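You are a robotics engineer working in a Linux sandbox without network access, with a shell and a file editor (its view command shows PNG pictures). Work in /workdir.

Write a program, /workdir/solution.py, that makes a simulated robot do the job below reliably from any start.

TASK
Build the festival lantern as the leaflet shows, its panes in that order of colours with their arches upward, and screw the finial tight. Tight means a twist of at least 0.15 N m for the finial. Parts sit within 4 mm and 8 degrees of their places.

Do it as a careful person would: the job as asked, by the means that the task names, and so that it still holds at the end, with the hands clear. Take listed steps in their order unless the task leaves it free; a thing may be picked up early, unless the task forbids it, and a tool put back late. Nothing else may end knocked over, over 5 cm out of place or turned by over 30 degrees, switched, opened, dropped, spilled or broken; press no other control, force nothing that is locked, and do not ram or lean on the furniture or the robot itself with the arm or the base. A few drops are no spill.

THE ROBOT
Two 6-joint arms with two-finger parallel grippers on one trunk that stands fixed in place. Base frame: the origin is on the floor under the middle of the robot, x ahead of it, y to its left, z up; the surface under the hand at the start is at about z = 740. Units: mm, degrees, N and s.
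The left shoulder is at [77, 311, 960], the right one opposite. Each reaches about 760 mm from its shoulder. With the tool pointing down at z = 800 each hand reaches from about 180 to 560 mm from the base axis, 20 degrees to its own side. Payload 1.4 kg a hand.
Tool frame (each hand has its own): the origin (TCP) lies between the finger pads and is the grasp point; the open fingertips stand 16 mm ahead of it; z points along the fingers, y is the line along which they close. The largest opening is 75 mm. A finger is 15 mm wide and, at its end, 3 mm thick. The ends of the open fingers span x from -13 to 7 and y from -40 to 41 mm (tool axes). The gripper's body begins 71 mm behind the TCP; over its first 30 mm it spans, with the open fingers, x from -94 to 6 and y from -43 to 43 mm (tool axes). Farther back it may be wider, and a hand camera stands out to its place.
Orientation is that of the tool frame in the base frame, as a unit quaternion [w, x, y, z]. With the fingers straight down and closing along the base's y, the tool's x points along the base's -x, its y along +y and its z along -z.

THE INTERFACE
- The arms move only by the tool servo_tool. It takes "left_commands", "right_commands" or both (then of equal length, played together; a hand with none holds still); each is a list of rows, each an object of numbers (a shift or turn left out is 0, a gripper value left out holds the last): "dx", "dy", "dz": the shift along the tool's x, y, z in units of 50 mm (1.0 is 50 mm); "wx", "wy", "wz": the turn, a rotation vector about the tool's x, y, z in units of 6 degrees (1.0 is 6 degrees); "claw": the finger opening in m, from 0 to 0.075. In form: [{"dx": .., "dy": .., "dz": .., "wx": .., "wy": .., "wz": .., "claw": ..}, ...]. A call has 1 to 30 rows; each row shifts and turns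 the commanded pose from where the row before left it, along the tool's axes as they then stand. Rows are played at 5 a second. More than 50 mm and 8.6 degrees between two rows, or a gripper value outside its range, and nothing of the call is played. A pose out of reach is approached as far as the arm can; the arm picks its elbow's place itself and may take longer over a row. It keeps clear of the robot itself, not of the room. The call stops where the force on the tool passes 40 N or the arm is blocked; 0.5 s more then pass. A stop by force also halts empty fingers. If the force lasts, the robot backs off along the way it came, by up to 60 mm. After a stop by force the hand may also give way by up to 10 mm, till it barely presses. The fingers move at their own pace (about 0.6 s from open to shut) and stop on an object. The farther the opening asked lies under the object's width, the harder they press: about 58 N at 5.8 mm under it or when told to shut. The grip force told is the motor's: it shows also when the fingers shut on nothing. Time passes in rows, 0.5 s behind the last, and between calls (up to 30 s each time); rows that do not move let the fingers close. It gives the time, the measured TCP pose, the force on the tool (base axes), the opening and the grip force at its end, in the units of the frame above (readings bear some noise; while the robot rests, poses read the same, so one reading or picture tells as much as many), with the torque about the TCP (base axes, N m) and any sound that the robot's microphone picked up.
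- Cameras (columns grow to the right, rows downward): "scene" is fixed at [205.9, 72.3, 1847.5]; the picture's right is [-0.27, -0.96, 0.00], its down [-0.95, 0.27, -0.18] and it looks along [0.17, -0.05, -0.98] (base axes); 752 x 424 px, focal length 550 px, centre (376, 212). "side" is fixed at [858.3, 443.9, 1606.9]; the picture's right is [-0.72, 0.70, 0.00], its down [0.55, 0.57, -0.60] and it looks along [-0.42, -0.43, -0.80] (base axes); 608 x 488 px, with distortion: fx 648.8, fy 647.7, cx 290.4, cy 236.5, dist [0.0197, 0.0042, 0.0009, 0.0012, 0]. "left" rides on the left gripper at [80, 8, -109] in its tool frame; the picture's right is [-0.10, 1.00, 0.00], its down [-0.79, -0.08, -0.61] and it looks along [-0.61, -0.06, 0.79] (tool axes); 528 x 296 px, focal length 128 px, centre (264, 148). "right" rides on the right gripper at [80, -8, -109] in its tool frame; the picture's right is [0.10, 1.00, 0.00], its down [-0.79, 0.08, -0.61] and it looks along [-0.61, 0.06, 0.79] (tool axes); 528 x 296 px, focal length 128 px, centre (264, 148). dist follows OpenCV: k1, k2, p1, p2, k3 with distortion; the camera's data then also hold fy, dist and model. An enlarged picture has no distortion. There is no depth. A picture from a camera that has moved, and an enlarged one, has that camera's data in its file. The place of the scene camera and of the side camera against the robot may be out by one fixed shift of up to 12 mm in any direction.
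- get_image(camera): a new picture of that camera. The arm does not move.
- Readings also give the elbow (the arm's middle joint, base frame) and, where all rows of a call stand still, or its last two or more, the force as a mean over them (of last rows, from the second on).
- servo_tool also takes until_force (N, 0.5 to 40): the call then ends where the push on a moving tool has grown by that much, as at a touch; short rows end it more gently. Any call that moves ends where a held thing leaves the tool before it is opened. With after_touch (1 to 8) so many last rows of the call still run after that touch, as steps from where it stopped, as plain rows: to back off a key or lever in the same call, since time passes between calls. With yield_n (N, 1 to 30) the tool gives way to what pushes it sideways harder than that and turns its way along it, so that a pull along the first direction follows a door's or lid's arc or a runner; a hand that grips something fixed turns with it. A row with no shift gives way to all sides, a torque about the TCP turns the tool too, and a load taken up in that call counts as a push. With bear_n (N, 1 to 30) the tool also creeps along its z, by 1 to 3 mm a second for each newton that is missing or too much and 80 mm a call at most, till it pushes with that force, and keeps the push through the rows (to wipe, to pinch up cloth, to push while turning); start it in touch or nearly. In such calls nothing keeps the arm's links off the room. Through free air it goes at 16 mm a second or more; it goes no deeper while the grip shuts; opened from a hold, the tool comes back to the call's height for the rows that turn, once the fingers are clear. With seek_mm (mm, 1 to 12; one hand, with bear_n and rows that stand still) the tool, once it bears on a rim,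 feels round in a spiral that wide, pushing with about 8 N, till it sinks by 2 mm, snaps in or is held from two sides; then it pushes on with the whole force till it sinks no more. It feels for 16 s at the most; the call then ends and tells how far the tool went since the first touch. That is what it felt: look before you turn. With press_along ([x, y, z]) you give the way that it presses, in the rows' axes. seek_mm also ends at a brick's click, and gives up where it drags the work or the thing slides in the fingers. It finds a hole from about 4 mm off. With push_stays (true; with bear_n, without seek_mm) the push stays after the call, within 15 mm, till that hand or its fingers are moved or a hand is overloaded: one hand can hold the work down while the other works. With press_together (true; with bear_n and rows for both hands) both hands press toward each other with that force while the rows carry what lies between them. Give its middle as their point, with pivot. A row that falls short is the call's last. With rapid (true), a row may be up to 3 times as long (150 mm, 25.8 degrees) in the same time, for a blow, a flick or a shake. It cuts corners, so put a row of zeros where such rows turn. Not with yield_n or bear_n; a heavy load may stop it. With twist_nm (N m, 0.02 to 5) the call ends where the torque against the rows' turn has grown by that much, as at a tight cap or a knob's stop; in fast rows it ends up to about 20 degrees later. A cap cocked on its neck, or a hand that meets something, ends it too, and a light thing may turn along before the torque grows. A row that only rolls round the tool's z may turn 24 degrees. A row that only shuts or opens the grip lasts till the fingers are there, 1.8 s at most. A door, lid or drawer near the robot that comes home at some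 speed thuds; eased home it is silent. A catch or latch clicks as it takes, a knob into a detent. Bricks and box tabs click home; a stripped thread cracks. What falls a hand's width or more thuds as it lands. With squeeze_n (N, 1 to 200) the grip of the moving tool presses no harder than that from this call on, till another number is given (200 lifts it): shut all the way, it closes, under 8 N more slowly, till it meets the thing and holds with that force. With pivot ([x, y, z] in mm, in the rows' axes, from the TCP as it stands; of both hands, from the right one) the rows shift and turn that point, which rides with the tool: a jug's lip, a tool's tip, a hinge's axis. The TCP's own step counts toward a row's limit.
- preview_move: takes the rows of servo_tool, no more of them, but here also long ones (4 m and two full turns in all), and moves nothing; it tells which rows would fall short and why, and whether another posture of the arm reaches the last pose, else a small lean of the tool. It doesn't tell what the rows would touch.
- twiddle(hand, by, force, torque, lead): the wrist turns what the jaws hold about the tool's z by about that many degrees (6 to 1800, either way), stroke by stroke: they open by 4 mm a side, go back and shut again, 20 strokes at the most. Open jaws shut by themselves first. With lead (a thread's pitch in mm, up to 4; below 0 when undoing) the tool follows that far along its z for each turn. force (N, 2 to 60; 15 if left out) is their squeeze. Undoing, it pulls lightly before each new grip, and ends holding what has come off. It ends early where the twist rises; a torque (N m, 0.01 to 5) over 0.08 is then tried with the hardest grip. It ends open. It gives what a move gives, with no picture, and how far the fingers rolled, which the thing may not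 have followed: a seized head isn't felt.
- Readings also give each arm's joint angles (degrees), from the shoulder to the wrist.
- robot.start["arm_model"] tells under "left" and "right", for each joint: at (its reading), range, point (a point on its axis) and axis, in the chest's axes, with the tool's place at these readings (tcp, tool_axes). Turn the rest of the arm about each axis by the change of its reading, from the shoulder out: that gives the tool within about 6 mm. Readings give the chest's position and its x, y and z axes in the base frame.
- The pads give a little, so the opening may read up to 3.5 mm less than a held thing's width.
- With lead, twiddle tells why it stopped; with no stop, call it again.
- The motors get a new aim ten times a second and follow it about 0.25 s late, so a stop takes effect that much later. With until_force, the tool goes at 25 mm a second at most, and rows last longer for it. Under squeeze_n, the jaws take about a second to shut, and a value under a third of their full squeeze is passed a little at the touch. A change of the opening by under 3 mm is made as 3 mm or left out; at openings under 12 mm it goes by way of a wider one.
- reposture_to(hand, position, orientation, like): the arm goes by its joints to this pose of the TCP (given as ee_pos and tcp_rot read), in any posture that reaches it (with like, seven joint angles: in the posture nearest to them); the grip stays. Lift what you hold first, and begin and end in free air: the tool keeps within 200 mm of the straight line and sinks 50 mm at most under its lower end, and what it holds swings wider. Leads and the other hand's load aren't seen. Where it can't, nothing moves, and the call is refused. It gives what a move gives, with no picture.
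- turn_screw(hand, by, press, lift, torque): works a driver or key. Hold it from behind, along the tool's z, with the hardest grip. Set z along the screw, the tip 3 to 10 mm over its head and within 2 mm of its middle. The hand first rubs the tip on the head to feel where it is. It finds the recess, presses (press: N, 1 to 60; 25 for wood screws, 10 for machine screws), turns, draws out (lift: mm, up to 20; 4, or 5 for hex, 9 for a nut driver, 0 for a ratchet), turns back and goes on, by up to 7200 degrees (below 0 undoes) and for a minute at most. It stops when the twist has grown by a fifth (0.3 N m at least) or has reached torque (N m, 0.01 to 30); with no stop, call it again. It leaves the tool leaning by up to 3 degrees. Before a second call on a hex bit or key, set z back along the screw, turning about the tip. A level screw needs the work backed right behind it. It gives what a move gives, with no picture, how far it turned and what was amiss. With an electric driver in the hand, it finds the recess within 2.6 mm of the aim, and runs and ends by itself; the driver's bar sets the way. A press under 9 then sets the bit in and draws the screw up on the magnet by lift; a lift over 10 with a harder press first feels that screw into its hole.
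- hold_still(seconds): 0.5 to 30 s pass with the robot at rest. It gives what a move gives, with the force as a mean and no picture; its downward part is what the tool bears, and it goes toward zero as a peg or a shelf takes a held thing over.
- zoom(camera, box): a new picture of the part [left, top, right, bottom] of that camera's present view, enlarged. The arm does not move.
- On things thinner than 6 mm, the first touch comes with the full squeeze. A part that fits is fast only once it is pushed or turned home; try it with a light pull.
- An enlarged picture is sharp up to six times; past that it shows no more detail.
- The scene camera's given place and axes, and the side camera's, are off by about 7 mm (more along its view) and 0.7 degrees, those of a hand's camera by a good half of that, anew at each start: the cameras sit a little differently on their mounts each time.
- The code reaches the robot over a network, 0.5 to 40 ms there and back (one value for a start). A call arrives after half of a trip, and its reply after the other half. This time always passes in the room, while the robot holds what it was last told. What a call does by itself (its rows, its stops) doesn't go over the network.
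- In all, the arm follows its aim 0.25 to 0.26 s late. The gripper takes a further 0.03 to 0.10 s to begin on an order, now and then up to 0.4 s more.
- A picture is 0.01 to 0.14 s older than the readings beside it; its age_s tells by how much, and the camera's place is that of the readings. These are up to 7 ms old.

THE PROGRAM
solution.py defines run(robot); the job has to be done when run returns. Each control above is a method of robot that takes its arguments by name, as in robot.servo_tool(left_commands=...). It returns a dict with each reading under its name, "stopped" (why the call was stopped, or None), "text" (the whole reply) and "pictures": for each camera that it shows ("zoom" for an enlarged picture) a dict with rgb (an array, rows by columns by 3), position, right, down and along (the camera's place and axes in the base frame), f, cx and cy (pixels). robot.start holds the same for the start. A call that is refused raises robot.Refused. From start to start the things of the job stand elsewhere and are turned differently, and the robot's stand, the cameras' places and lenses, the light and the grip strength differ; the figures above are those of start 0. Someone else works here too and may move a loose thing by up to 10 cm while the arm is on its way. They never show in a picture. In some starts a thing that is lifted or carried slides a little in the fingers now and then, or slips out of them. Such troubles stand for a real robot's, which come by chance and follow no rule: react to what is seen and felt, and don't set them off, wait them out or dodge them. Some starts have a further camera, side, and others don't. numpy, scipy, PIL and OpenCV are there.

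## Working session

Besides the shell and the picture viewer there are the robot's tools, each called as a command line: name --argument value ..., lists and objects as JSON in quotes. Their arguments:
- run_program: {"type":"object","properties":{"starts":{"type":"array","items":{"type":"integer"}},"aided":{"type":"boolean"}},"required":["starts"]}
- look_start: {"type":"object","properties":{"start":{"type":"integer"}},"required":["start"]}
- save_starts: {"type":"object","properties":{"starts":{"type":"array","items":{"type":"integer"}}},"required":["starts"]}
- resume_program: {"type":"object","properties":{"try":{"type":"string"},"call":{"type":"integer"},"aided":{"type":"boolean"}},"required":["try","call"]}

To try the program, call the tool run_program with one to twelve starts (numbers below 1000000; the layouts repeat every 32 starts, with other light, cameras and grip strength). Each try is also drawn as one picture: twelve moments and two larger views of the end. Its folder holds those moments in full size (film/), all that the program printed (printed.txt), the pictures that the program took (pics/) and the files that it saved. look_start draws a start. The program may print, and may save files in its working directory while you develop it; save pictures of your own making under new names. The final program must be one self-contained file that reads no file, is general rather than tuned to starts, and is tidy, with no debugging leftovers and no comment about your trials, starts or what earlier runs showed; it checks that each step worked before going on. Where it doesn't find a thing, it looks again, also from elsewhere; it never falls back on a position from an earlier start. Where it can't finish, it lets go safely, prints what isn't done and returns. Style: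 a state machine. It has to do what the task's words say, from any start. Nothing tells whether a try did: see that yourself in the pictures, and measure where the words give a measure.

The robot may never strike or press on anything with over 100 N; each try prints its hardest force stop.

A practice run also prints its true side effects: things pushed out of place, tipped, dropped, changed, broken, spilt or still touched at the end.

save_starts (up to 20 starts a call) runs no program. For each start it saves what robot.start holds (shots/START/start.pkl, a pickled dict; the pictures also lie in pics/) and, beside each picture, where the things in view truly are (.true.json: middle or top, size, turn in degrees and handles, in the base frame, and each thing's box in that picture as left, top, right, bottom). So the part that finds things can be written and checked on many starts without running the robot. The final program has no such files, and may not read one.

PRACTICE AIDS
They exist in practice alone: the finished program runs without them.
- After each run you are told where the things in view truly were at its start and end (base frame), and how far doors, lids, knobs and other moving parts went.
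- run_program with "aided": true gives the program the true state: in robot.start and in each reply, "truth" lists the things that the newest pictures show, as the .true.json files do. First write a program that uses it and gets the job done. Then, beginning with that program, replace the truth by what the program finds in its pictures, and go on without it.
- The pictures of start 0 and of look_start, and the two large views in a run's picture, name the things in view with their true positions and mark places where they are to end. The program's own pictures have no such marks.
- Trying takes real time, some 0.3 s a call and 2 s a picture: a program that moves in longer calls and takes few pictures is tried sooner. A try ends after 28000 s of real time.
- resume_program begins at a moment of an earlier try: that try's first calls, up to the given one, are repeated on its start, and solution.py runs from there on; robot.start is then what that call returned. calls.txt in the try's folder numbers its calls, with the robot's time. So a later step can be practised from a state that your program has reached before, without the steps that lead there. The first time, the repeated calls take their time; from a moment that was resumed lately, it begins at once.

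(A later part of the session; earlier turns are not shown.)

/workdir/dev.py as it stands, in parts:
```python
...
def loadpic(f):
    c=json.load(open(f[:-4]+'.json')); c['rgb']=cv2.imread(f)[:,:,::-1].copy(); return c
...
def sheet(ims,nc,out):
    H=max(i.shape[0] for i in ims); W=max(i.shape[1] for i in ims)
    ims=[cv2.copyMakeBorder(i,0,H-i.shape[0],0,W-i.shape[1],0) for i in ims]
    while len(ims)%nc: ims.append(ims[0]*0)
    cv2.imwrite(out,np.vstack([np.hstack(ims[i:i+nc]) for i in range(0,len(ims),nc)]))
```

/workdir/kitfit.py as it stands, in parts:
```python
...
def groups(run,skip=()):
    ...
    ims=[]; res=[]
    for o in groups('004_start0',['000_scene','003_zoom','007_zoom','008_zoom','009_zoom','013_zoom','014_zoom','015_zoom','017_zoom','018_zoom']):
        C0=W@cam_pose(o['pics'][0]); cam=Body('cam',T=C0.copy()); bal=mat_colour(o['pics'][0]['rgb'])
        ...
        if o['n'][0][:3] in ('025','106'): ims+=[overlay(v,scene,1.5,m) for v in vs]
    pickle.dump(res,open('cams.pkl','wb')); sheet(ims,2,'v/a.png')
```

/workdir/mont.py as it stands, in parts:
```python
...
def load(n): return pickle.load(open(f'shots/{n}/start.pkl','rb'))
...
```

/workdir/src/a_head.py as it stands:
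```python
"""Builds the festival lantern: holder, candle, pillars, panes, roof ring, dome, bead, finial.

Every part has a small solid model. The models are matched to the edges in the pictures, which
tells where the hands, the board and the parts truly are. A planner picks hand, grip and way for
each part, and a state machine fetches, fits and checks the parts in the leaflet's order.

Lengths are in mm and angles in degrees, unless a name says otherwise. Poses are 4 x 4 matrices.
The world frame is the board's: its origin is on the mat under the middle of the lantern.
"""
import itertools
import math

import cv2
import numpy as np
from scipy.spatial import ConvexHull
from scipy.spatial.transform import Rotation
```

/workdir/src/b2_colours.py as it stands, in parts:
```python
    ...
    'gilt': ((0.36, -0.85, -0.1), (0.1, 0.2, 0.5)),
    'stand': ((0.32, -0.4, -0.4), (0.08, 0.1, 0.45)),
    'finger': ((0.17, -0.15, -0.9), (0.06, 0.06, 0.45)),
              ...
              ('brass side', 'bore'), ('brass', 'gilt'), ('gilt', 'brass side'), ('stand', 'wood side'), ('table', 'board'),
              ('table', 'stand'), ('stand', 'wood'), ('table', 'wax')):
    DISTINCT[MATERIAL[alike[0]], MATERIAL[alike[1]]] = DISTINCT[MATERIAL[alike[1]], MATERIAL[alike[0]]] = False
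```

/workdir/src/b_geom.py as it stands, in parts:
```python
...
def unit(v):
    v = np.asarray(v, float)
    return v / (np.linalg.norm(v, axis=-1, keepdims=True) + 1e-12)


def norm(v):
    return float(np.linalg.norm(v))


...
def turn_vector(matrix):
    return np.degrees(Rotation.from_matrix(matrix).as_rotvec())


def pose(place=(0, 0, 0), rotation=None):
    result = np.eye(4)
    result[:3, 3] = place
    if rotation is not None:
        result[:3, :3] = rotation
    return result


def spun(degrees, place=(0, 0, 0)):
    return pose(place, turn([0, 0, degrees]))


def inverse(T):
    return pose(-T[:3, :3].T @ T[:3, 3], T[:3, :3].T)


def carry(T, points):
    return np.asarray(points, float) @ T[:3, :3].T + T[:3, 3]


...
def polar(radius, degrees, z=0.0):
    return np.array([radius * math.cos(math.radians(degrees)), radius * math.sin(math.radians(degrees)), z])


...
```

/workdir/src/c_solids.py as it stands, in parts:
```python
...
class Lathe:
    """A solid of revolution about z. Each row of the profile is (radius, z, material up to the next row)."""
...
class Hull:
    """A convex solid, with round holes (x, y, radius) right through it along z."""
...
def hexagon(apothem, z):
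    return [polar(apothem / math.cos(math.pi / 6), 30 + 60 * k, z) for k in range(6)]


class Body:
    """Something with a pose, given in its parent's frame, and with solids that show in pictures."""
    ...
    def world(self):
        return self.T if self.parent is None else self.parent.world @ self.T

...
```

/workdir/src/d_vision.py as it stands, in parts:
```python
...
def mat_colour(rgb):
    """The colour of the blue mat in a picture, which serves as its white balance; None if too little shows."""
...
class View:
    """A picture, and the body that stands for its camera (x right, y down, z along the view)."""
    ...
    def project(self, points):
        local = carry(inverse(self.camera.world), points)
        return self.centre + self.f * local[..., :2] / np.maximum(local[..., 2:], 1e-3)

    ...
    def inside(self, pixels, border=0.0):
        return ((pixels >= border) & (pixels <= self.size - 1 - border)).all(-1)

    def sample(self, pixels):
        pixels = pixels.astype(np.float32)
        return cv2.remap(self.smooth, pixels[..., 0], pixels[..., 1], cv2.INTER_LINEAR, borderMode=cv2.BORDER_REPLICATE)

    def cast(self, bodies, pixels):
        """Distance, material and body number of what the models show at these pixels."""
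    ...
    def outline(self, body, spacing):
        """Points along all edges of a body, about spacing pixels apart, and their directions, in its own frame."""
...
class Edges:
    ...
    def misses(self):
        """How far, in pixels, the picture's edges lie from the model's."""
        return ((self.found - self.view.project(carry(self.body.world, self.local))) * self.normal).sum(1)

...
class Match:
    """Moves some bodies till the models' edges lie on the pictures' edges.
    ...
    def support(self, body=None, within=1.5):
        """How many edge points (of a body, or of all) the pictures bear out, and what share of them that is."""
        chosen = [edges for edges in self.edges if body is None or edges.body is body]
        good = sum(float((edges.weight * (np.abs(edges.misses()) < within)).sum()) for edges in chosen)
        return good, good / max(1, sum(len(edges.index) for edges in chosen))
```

View /workdir/v/a.png

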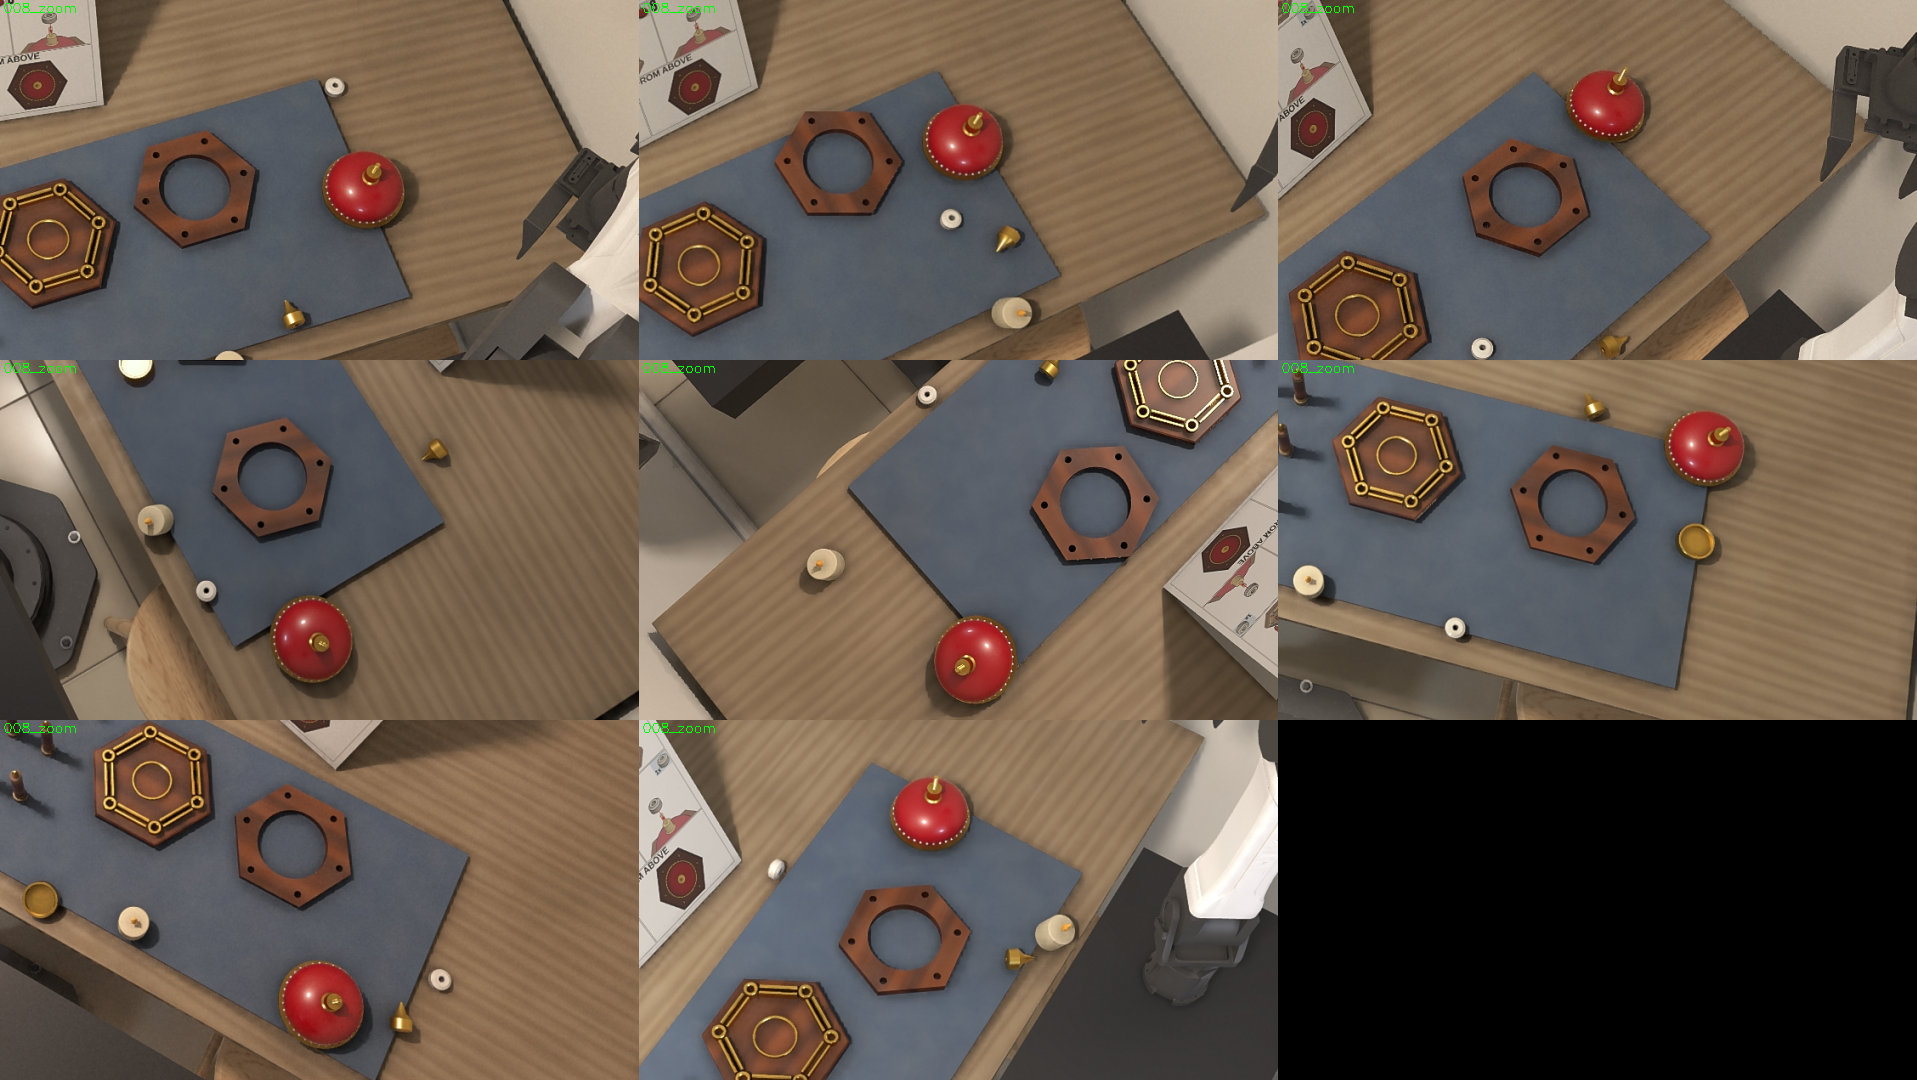

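View /workdir/v/b.png

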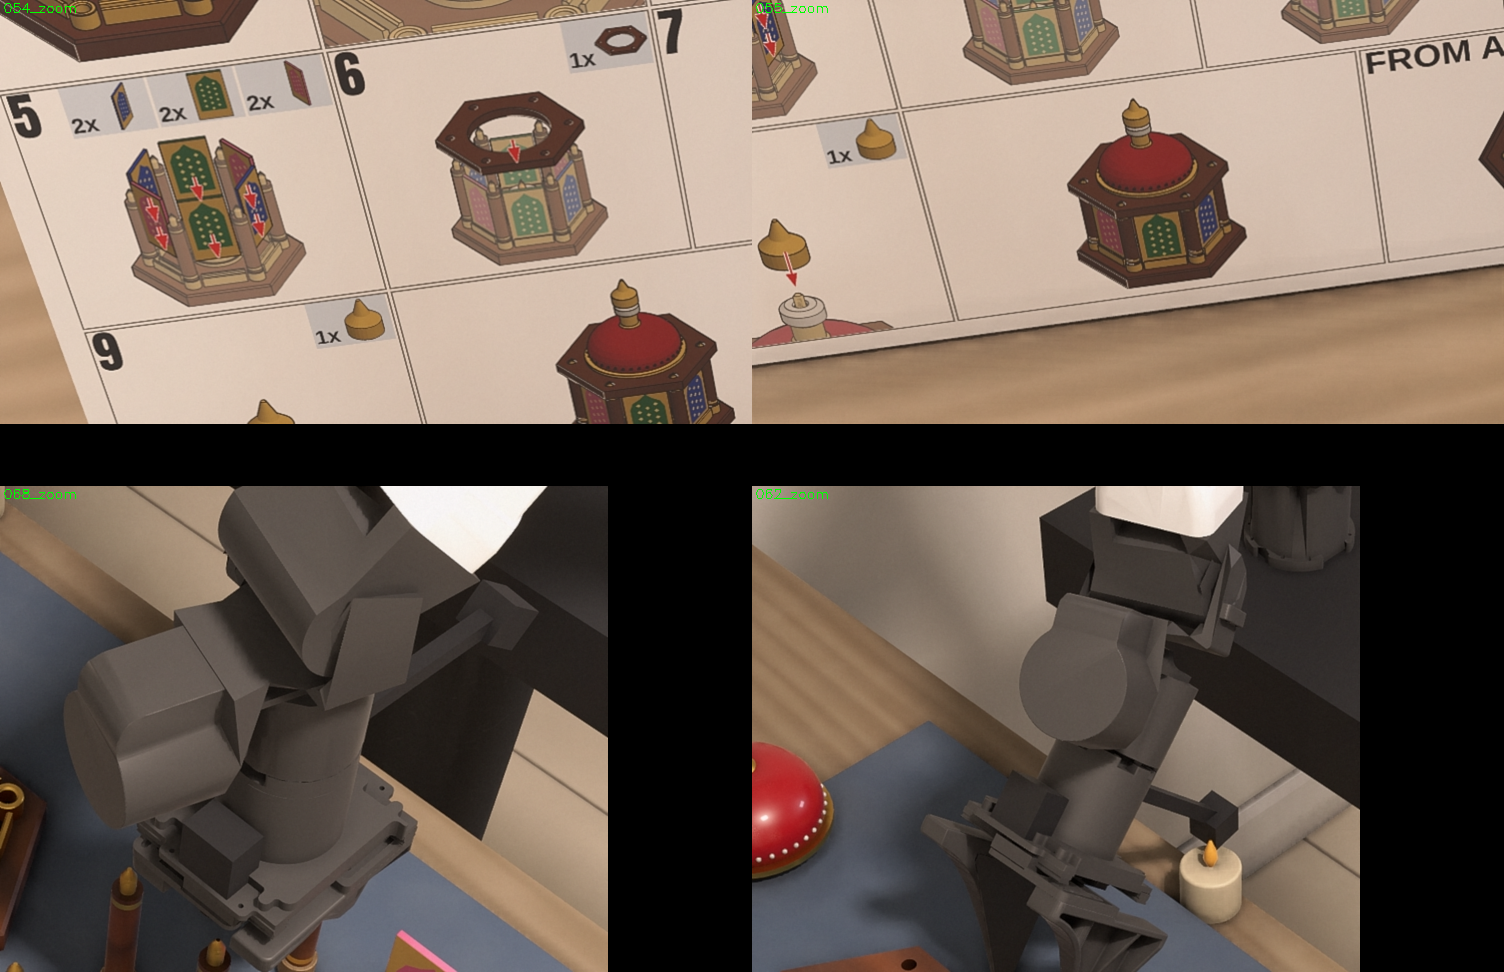

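```bash
cd /workdir && python3 - <<'E'
from dev import *
ims=[]
for d in sorted(glob.glob('runs/006_start*')):
    c=loadpic(d+'/pics/009_zoom.png'); im=c['rgb'][:,:,::-1]
    # rotate so that +x is up
    a=math.degrees(math.atan2(c['right'][0],-c['down'][0]))
    M=cv2.getRotationMatrix2D((376,212),a,1.0); M[:,2]+=[-106,0]
    ims.append(cv2.warpAffine(im,M,(540,424)))
sheet(ims,4,'v/a.png')
E
```

```text
(no output)
```

View /workdir/v/a.png

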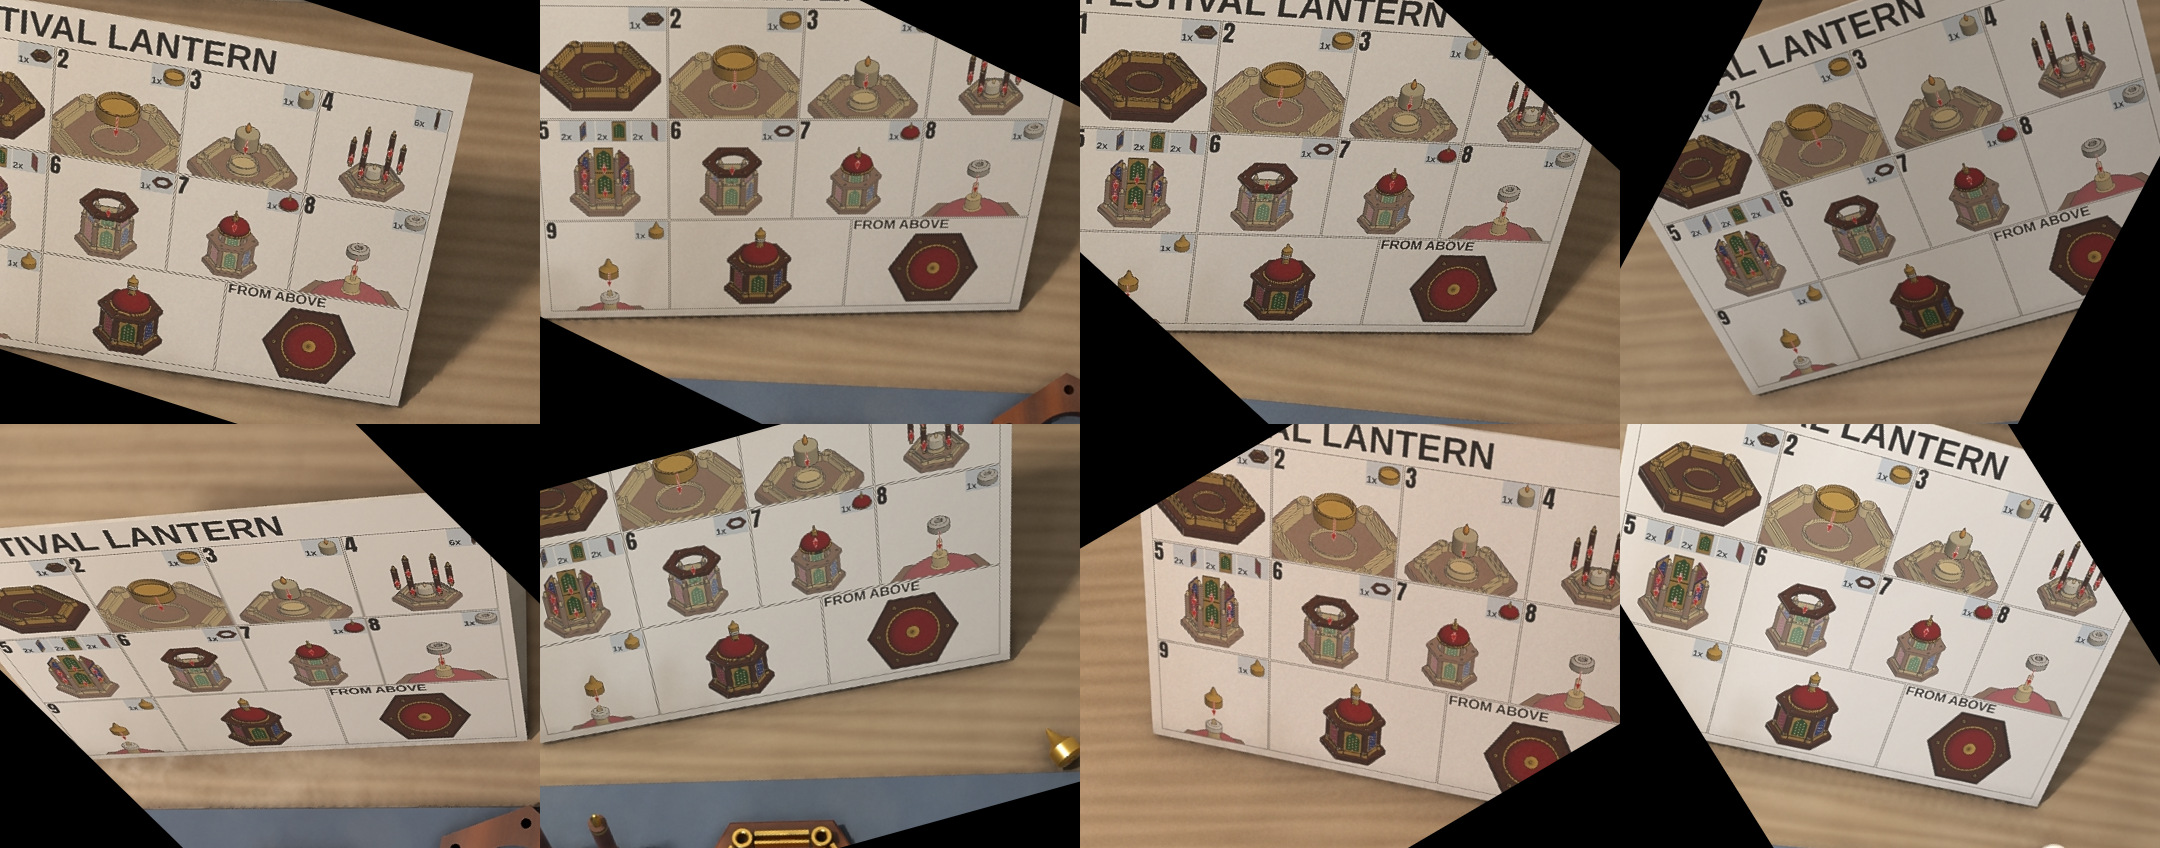

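```bash
cd /workdir
python3 - <<'E'
from kitfit import *
cams=dict((tuple(n),T) for n,T in pickle.load(open('cams.pkl','rb'))); ims=[]
for o in groups('004_start0',['000_scene','003_zoom','007_zoom','008_zoom','009_zoom','013_zoom','014_zoom','015_zoom','017_zoom','018_zoom']):
    if 'left' not in o['n'][0] or len(o['n'])<2: continue
    cam=Body('cam',T=cams[tuple(o['n'])]); v=View(o['pics'][1],cam,0)
    for (x,y) in ((-102,272),(-25,200),(-25,145)):
        Y,Z=np.meshgrid(np.arange(30,-30,-.2),np.arange(110,-2,-.2))
        if y==272: P=np.stack([Y*0+x,Y+y,Z],-1)
        else:
            d=unit((cam.T[:3,3]-[x,y,0])*[1,1,0]); P=np.array([x,y,0])+d*7.35+Y[...,None]*np.array([d[1],-d[0],0])+Z[...,None]*UP
        px=v.project(P)
        if v.inside(px).mean()>.8:
            im=v.sample(px)[:,:,::-1].astype(np.uint8).copy()
            for z in range(0,110,10): cv2.line(im,(0,(110-z)*5),(25,(110-z)*5),(0,255,0)); cv2.putText(im,str(z),(0,(110-z)*5-2),0,.4,(0,255,0))
            for yy in range(-20,21,10): cv2.line(im,((30-yy)*5,0),((30-yy)*5,20),(0,255,0))
            ims.append(im)
sheet(ims[:5],5,'v/a.png'); print(len(ims))
E
```

```text
6
```

View /workdir/v/a.png

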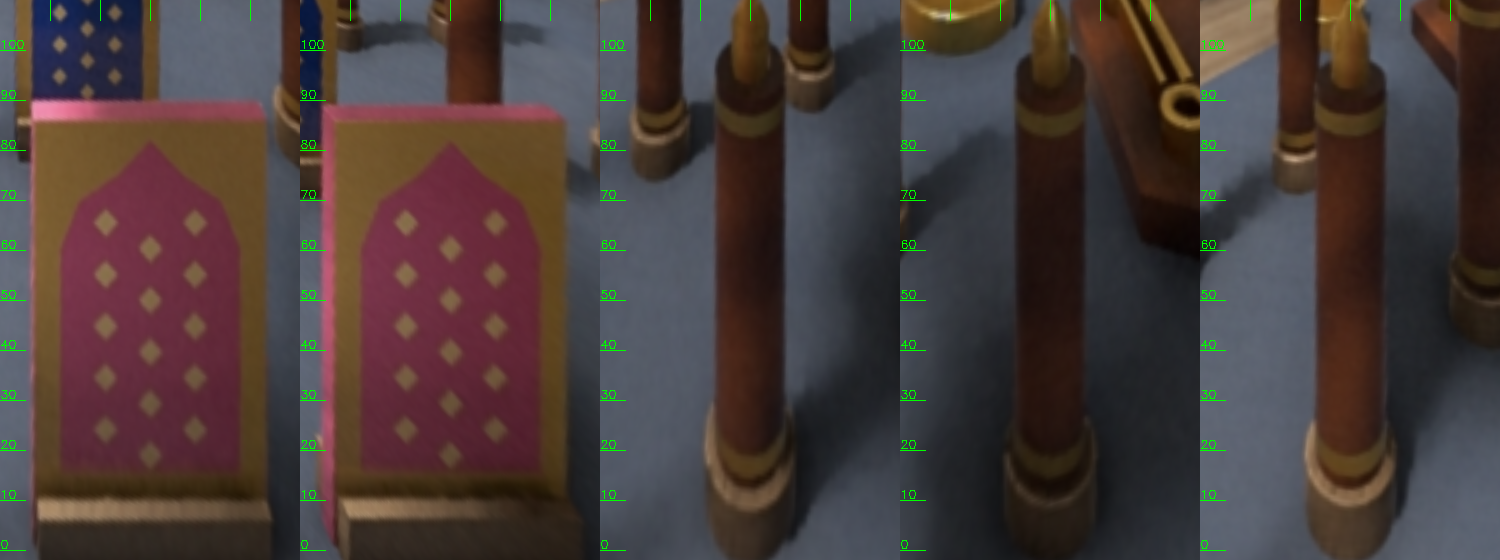

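```bash
cd /workdir && cat > src/e_kit.py <<'E'

# ---------------------------------------------------------------------------- the kit and the hands

TABLE_Z, TABLE_EDGE = -9.0, -230.0
MAT_LOW, MAT_HIGH = np.array([-200.0, -410.0]), np.array([120.0, 410.0])
FLOOR_Z, RIM_Z = 16.0, 28.0     # the top of the lantern's base, and of its sockets and rails
SOCKET_RADIUS = 66.0
SLOT_RADIUS = SOCKET_RADIUS * math.cos(math.pi / 6)
PILLAR_STANDS = [pose((x, y, 0)) for x in (-100, -25, 50) for y in (145, 200)]
PANE_STANDS = [pose((x, y, 0)) for x in (-100, -25, 50) for y in (272, 352)]
PANE_COLOURS = ('green', 'blue', 'pink')    # as on the leaflet: from the back round to the left, twice


def rail(T, profile, material, faces=()):
    """A bar along y beside a pane's foot, with this profile of (x, z)."""
    return Hull(carry(T, [(x, y, z) for x, z in profile for y in (-22.6, 22.6)]), material, faces)


def fixtures():
    """The table, the board, the lantern's base and the stands."""
    base = [Hull(hexagon(76.2, 0) + hexagon(76.2, 14.1) + hexagon(74.6, FLOOR_Z), 'wood side', [(UP, 'wood')]),
            Lathe([(26.4, FLOOR_Z, 'brass side'), (26.4, 20.4, 'brass'), (23.8, 20.4, 'brass side'), (23.8, FLOOR_Z, '')])]
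    for angle in range(0, 360, 60):
        base.append(Lathe([(8.5, FLOOR_Z, 'brass side'), (8.5, RIM_Z, 'brass'), (5.8, RIM_Z, 'brass'),
                           (4.8, RIM_Z - 1, 'brass side'), (4.8, FLOOR_Z, '')], polar(SOCKET_RADIUS, angle + 30)))
        for side in (0, 180):
            T = spun(angle + side, polar(SLOT_RADIUS, angle))
            profile = [(2.25, FLOOR_Z), (5.65, FLOOR_Z), (5.65, RIM_Z), (3.65, RIM_Z), (2.25, RIM_Z - 1.4)]
            base.append(rail(T, profile, 'brass side', [(UP, 'brass'), (T[:3, :3] @ [-1, 0, 1], 'brass')]))
    stands = [Lathe([(9.45, 0, 'stand'), (9.45, 11.8, 'stand'), (5, 11.8, 'stand'), (5, 0, '')], T[:3, 3])
              for T in PILLAR_STANDS]
    stands += [rail(T @ spun(side), [(2.4, 0), (5.3, 0), (5.3, 11), (2.4, 11)], 'stand')
               for T in PANE_STANDS for side in (0, 180)]
    return [Body('table', [Hull(box((TABLE_EDGE, -750, -40), (600, 480, TABLE_Z)), 'table')]),
            Body('board', [Hull(box((*MAT_LOW, TABLE_Z), (*MAT_HIGH, 0)), 'board', [(UP, 'mat')])]),
            Body('base', base), Body('stands', stands)]


def pane_solids(colour):
    arch = [(18, 15.5), (18, 60), (15, 69), (0, 79.5)]
    window = [(x, side * y, z) for x in (-2.05, 2.05) for side in (-1, 1) for y, z in arch]
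    return [Hull(box((-2, -23.5, 0), (2, 23.5, 86)), colour, [((1, 0, 0), 'frame'), ((-1, 0, 0), 'frame')]),
            Hull(window, colour)]


SOLIDS = {
    'holder': [Lathe([(0, 0, 'gilt'), (23, 0, 'gilt'), (23, 16, 'brass'), (19.7, 16, 'gilt'), (19.7, 3, 'brass'),
                      (0, 3, '')])],
    'candle': [Lathe([(0, 0, 'wax'), (19, 0, 'wax'), (19, 29.8, 'wax'), (18.1, 30.7, 'wax'), (1.5, 30.7, 'flame'),
                      (4.5, 38.5, 'flame'), (3.6, 45, 'flame'), (0, 52, '')])],
    'pillar': [Lathe([(0, 0, 'gilt'), (4.5, 0, 'gilt'), (4.5, 12, 'wood side'), (7.2, 12, 'wood side'),
                      (7.2, 14.5, 'frame'), (7.2, 19, 'wood side'), (7.2, 83, 'frame'), (7.2, 87.5, 'wood side'),
                      (7.2, 90, 'wood side'), (3.9, 90, 'gilt'), (3.9, 100, 'gilt'), (0.8, 106, 'gilt'), (0, 106, '')])],
    'ring': [Hull(hexagon(71, 0) + hexagon(71, 12), 'wood side', [(UP, 'wood'), (-UP, 'wood')],
                  [(0, 0, 45.8)] + [(*polar(SOCKET_RADIUS, 30 + 60 * k)[:2], 4.5) for k in range(6)])],
    'dome': [Lathe([(0, 0, 'gilt'), (44, 0, 'gilt'), (44, 7.2, 'gilt'), (52, 7.2, 'gilt'), (52, 10, 'gilt'), (47.6, 10, 'red')]
                   + [(47.6 * math.cos(a), 16 + 36.8 * math.sin(a), 'red') for a in np.linspace(0.02, 1.25, 8)]
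                   + [(11.2, 51.9, 'gilt'), (11.2, 54.6, 'gilt'), (8.8, 54.6, 'gilt'), (8.8, 68, 'gilt'),
                      (2.9, 68, 'gilt'), (2.9, 88, 'gilt'), (1.5, 90, 'gilt'), (0, 90, '')])],
    'bead': [Lathe([(3.5, 1.2, 'bead'), (4.8, 0, 'bead'), (9.1, 0, 'bead'), (12.6, 3, 'bead'), (12.6, 11.3, 'bead'),
                    (9.1, 14.3, 'bead'), (4.8, 14.3, 'bead'), (3.5, 13.1, 'finger'), (3.5, 1.2, '')])],
    'finial': [Lathe([(0, 12, 'bore'), (3.3, 12, 'bore'), (3.3, 0, 'gilt'), (12.75, 0, 'gilt'), (12.75, 13.2, 'gilt'),
                      (6, 18.9, 'gilt'), (0.9, 32.8, 'gilt'), (0, 32.8, '')])],
    **{colour: pane_solids(colour) for colour in PANE_COLOURS},
}

FINGER = ((16, -5, 6.7, 2.7), (-11.8, -26.1, 7.4, 7.1), (-44.5, -62, 7, 21.2), (-60, -94, 7, 27))  # z, x, x, thickness


@functools.cache
def hand_solids(gap):
    """The fingers at this opening, the gripper's body and the wrist, in the tool's frame."""
    solids = [Hull(box((-94, -45, -101), (7, 45, -60)), 'finger'), Hull(box((-80, -36, -200), (-10, 36, -101)), 'finger')]
    for side in (1, -1):
        rings = [[(x, side * (gap / 2 + y), z) for x in (low, high) for y in (0, thick)] for z, low, high, thick in FINGER]
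        solids += [Hull(a + b, 'finger') for a, b in zip(rings, rings[1:])]
    return solids
E
sed -i 's/^import itertools/import functools\nimport itertools/' src/a_head.py
python3 - <<'E'
import re
s=open('/workdir/src/b2_colours.py').read()
s=s.replace("    'stand':","    'frame': ((0.42, -0.8, -0.3), (0.1, 0.15, 0.45)),\n    'flame': ((0.6, -0.9, 0.2), (0.1, 0.2, 0.45)),\n    'stand':")
s=s.replace("('table', 'wax'))","('table', 'wax'),('frame','gilt'),('frame','brass'),('frame','brass side'),('frame','stand'))")
open('/workdir/src/b2_colours.py','w').write(s)
E
cat > dev.py <<'E'
import os, pickle, json, glob, sys, time
_src=''.join(open(f).read() for f in sorted(glob.glob('/workdir/src/*.py')))
open('/tmp/core.py','w').write(_src)
exec(compile(_src,'/tmp/core.py','exec'))
np.set_printoptions(precision=2, suppress=True, linewidth=200)
ORIGIN={0:(465,-30),1:(465,20),2:(465,-80),3:(565,70),4:(465,-30),5:(465,20),6:(515,20),7:(515,-80),8:(465,-80),9:(415,-30),10:(465,-30),11:(515,20)}
def origin(n): return np.array([*ORIGIN[n%32],749.])
def q2R(q): return Rotation.from_quat([q[1],q[2],q[3],q[0]]).as_matrix()
def loadpic(f):
    c=json.load(open(f[:-4]+'.json')); c['rgb']=cv2.imread(f)[:,:,::-1].copy(); return c
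def cam_pose(c):
    u,_,v=np.linalg.svd(np.array([c['right'],c['down'],c['along']],float).T); return pose(c['position'],u@v)
def overlay(view,scene,scale=2,match=None,spacing=3,only=None):
    im=cv2.resize(view.rgb[:,:,::-1],None,fx=scale,fy=scale,interpolation=cv2.INTER_CUBIC)
    eye=view.camera.world[:3,3]
    for b in only or scene:
        if not b.solids: continue
        loc,d=view.outline(b,spacing); P=carry(b.world,loc); px=view.project(P); i=np.flatnonzero(view.inside(px))
        if not len(i): continue
        al=unit(view.project(P[i]+.01*d[i]@b.world[:3,:3].T)-px[i]); n=al[:,::-1]*[1,-1]
        dep,_,_=view.cast(scene,np.r_[px[i]-.004*n,px[i]+.004*n]); ok=np.abs(dep.reshape(2,-1).min(0)-np.linalg.norm(P[i]-eye,axis=1))<1.2
        for p in px[i][ok]:
            q=np.round((p+.5)*scale-.5).astype(int); im[q[1]:q[1]+1,q[0]:q[0]+1]=(0,255,0)
    if match:
        for e in match.edges:
            if e.view is view:
                for p,w,m in zip(e.found,e.weight,e.misses()):
                    if w>.3 and abs(m)>1.5: cv2.circle(im,tuple(np.round((p+.5)*scale-.5).astype(int)),1,(0,0,255),-1)
    return im
def sheet(ims,nc,out):
    H=max(i.shape[0] for i in ims); W=max(i.shape[1] for i in ims)
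    ims=[cv2.copyMakeBorder(i,0,H-i.shape[0],0,W-i.shape[1],0) for i in ims]
    while len(ims)%nc: ims.append(ims[0]*0)
    cv2.imwrite(out,np.vstack([np.hstack(ims[i:i+nc]) for i in range(0,len(ims),nc)]))
def stocked():
    s=fixtures()+[Body('pillar',SOLIDS['pillar'],T.copy()) for T in PILLAR_STANDS]
    return s+[Body(c,SOLIDS[c],T.copy()) for c,T in zip(['pink','blue','blue','green','green','pink'],PANE_STANDS)]
E
cat > c006.py <<'E'
# camera poses for run 006 hand views
from dev import *
def one(n):
    d=f'runs/006_start{n}/'; L=pickle.load(open(d+'log.pkl','rb')); out=[]; W=pose(-origin(n)); scene=stocked(); bal={}; obs=[]
    for i,l in enumerate(L):
        if l[0]=='servo_tool': r=l[2]
        if l[0] in('get_image','zoom') and l[1]['camera'] in('left','right'):
            h=l[1]['camera']; f=d+'pics/%03d_%s.png'%(i+1,h if l[0]=='get_image' else 'zoom')
            if l[0]=='get_image': obs.append(dict(h=h,f=[f],r=r,cmd=l[4][h]))
            else: obs[-1]['f'].append(f)
    for h in('left','right'):
        b=[mat_colour(loadpic(o['f'][0])['rgb']) for o in obs if o['h']==h]; bal[h]=np.median([x for x in b if x is not None],0)
    for o in obs:
        h=o['h']; r=o['r']; P=[loadpic(f) for f in o['f']]; T=pose(r[h+'_ee_pos'],q2R(r[h+'_tcp_rot']))
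        tool=Body('tool',hand_solids(round(r[h+'_finger_gap'])),W@T); cam=Body('cam',T=inverse(T)@cam_pose(P[0]),parent=tool); vs=[View(p,cam,bal[h]) for p in P]
        m=Match(vs[:1],scene+[tool],{tool:[10,10,10,3,3,3]},[24,16,10,6,4])
        m=Match(vs,scene+[tool],{tool:[10,10,10,3,3,3]},[6,4])
        o.update(T=T,true=tool.T,cov=m.covariance,mount=cam.T,sup=m.support(),bal=bal[h],q=np.array(r[h+'_joint angles'])[[0,1,3,4,5,6]])
    return obs
if __name__=='__main__':
    from multiprocessing import Pool
    N=[32,33,34,35,38,39,40,41]; R=dict(zip(N,Pool(2).map(one,N))); pickle.dump(R,open('c006.pkl','wb'))
    for n,obs in R.items():
        for h in('left','right'):
            e=np.array([np.r_[o['true'][:3,3]+origin(n)-o['T'][:3,3],turn_vector(o['true'][:3,:3]@o['T'][:3,:3].T)] for o in obs if o['h']==h]); s=np.array([o['sup'] for o in obs if o['h']==h])
            print(n,h[0],e.mean(0),e.std(0),s.min(0),s.mean(0))
E
export OMP_NUM_THREADS=1; time python3 c006.py
```

```text
multiprocessing.pool.RemoteTraceback: 
"""
Traceback (most recent call last):
  File "/workdir/c006.py", line 12, in one
    b=[mat_colour(loadpic(o['f'][0])['rgb']) for o in obs if o['h']==h]; bal[h]=np.median([x for x in b if x is not None],0)
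                  ~~~~~~~^^^^^^^^^^^
  File "/workdir/dev.py", line 10, in loadpic
    c=json.load(open(f[:-4]+'.json')); c['rgb']=cv2.imread(f)[:,:,::-1].copy(); return c
                ~~~~^^^^^^^^^^^^^^^^
FileNotFoundError: [Errno 2] No such file or directory: 'runs/006_start33/pics/010_left.json'
"""

The above exception was the direct cause of the following exception:

Traceback (most recent call last):
  File "/workdir/c006.py", line 22, in <module>
    N=[32,33,34,35,38,39,40,41]; R=dict(zip(N,Pool(2).map(one,N))); pickle.dump(R,open('c006.pkl','wb'))
                                              ~~~~~~~~~~~^^^^^^^
FileNotFoundError: [Errno 2] No such file or directory: 'runs/006_start33/pics/010_left.json'

real	0m0.493s
user	0m0.400s
sys	0m0.096s
```

```bash
cd /workdir && for d in runs/006*; do echo $d $(ls $d/pics | grep png | head -14 | tr '\n' ' '); done; head -14 runs/006_start33/calls.txt | cut -c1-150
```

```text
runs/006_start32 000_left.png 000_right.png 000_scene.png 000_side.png 004_scene.png 005_side.png 006_zoom.png 007_zoom.png 008_zoom.png 009_zoom.png 012_left.png 013_zoom.png 015_left.png 016_zoom.png
runs/006_start33 000_left.png 000_right.png 000_scene.png 000_side.png 004_scene.png 005_side.png 006_zoom.png 007_zoom.png 008_zoom.png 009_zoom.png 011_left.png 012_zoom.png 015_left.png 016_zoom.png
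runs/006_start34 000_left.png 000_right.png 000_scene.png 000_side.png 004_scene.png 005_side.png 006_zoom.png 007_zoom.png 008_zoom.png 009_zoom.png 012_left.png 013_zoom.png 015_left.png 016_zoom.png
runs/006_start35 000_left.png 000_right.png 000_scene.png 000_side.png 004_scene.png 005_side.png 006_zoom.png 007_zoom.png 008_zoom.png 009_zoom.png 011_left.png 012_zoom.png 015_left.png 016_zoom.png
runs/006_start38 000_left.png 000_right.png 000_scene.png 000_side.png 004_scene.png 005_side.png 006_zoom.png 007_zoom.png 008_zoom.png 009_zoom.png 011_left.png 013_zoom.png 015_left.png 016_zoom.png
runs/006_start39 000_left.png 000_right.png 000_scene.png 000_side.png 004_scene.png 005_side.png 006_zoom.png 007_zoom.png 008_zoom.png 009_zoom.png 011_left.png 012_zoom.png 015_left.png 016_zoom.png
runs/006_start40 000_left.png 000_right.png 000_scene.png 000_side.png 004_scene.png 005_side.png 006_zoom.png 007_zoom.png 008_zoom.png 009_zoom.png 011_left.png 012_zoom.png 015_left.png 016_zoom.png
runs/006_start41 000_left.png 000_right.png 000_scene.png 000_side.png 004_scene.png 005_side.png 006_zoom.png 007_zoom.png 008_zoom.png 009_zoom.png 012_left.png 013_zoom.png 015_left.png 016_zoom.png
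1 2.6 s servo_tool
2 6.3 s servo_tool
3 6.3 s get_image
4 6.4 s get_image
5 6.4 s zoom
6 6.5 s zoom
7 6.5 s zoom
8 6.5 s zoom
9 11.3 s servo_tool
10 11.3 s get_image
11 11.3 s zoom
12 14.5 s servo_tool
13 14.5 s get_image
14 14.6 s zoom
```

```bash
cd /workdir && python3 - <<'E'
s=open('c006.py').read()
s=s.replace("    for i,l in enumerate(L):\n","    fs=iter([f for f in sorted(glob.glob(d+'pics/*.png')) if '/000_' not in f])\n    for i,l in enumerate(L):\n        if l[0] in('get_image','zoom'): f=next(fs)\n")
s=s.replace("; f=d+'pics/%03d_%s.png'%(i+1,h if l[0]=='get_image' else 'zoom')","")
open('c006.py','w').write(s)
E
export OMP_NUM_THREADS=1; time python3 c006.py
```

```text
32 l [-3.68  1.41 -0.39  1.38 -0.52 -0.8 ] [1.42 2.43 1.41 0.16 0.36 0.24] [153.39   0.81] [276.57   0.89]
32 r [-7.91 -0.76 -0.32 -0.27  0.48 -0.62] [2.19 3.91 2.57 0.55 0.22 0.23] [90.29  0.61] [268.74   0.78]
33 l [-1.08  3.82  7.17  0.13 -0.21 -3.49] [3.53 2.46 1.01 0.84 0.98 0.18] [103.9    0.78] [253.99   0.87]
33 r [  2.7  -10.22  -6.45  -2.43   2.67  -1.2 ] [3.04 4.86 4.05 0.75 0.58 0.1 ] [52.3   0.71] [312.42   0.79]
34 l [-3.77 -8.69  1.96 -3.64 -2.68  1.  ] [2.17 3.08 3.19 0.47 0.93 0.36] [106.72   0.86] [323.71   0.9 ]
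34 r [-3.26  2.35  0.67 -1.32 -1.05  1.46] [1.65 2.38 1.44 0.26 0.54 0.32] [72.36  0.67] [290.59   0.84]
35 l [-0.3  -0.79  1.33  1.44 -0.57 -0.82] [1.29 1.28 1.1  0.37 0.29 0.3 ] [159.24   0.73] [387.8   0.9]
35 r [-5.82  3.52  3.83  0.53 -0.74  1.78] [1.17 2.6  1.63 0.24 0.47 0.13] [88.67  0.81] [274.23   0.88]
38 l [ 4.06  3.03 -0.25  4.98  1.82 -2.77] [2.62 2.74 2.19 0.66 1.21 0.73] [157.23   0.82] [338.09   0.89]
38 r [ 3.84  2.11 -3.38  0.06  1.33 -0.52] [4.87 4.34 1.11 0.53 0.38 0.21] [94.87  0.66] [264.07   0.8 ]
39 l [-4.27 -0.45  3.73 -0.23 -2.4  -1.98] [3.17 1.77 1.8  0.47 0.33 0.16] [128.22   0.81] [350.66   0.89]
39 r [-3.24  0.89  6.55 -0.44 -1.16  0.33] [1.97 1.93 0.56 0.22 0.2  0.16] [38.    0.72] [254.12   0.84]
40 l [ 3.39  7.37 -3.43  3.18  0.42  2.  ] [3.26 1.91 2.86 0.52 0.92 0.3 ] [121.7    0.81] [357.41   0.89]
40 r [-0.37  7.09  4.72 -0.04 -3.73  0.27] [1.83 3.94 3.37 0.61 0.22 0.15] [75.53  0.79] [272.85   0.87]
41 l [-2.15 -1.53  0.65 -0.18 -0.72  0.48] [1.06 1.35 1.29 0.29 0.38 0.14] [103.54   0.81] [308.98   0.88]
41 r [-6.69 -8.88  3.14  1.07  2.2   0.17] [3.72 6.29 4.01 1.14 0.51 0.53] [42.6   0.79] [222.95   0.86]
real	0m35.563s
user	1m8.840s
sys	0m0.309s
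```

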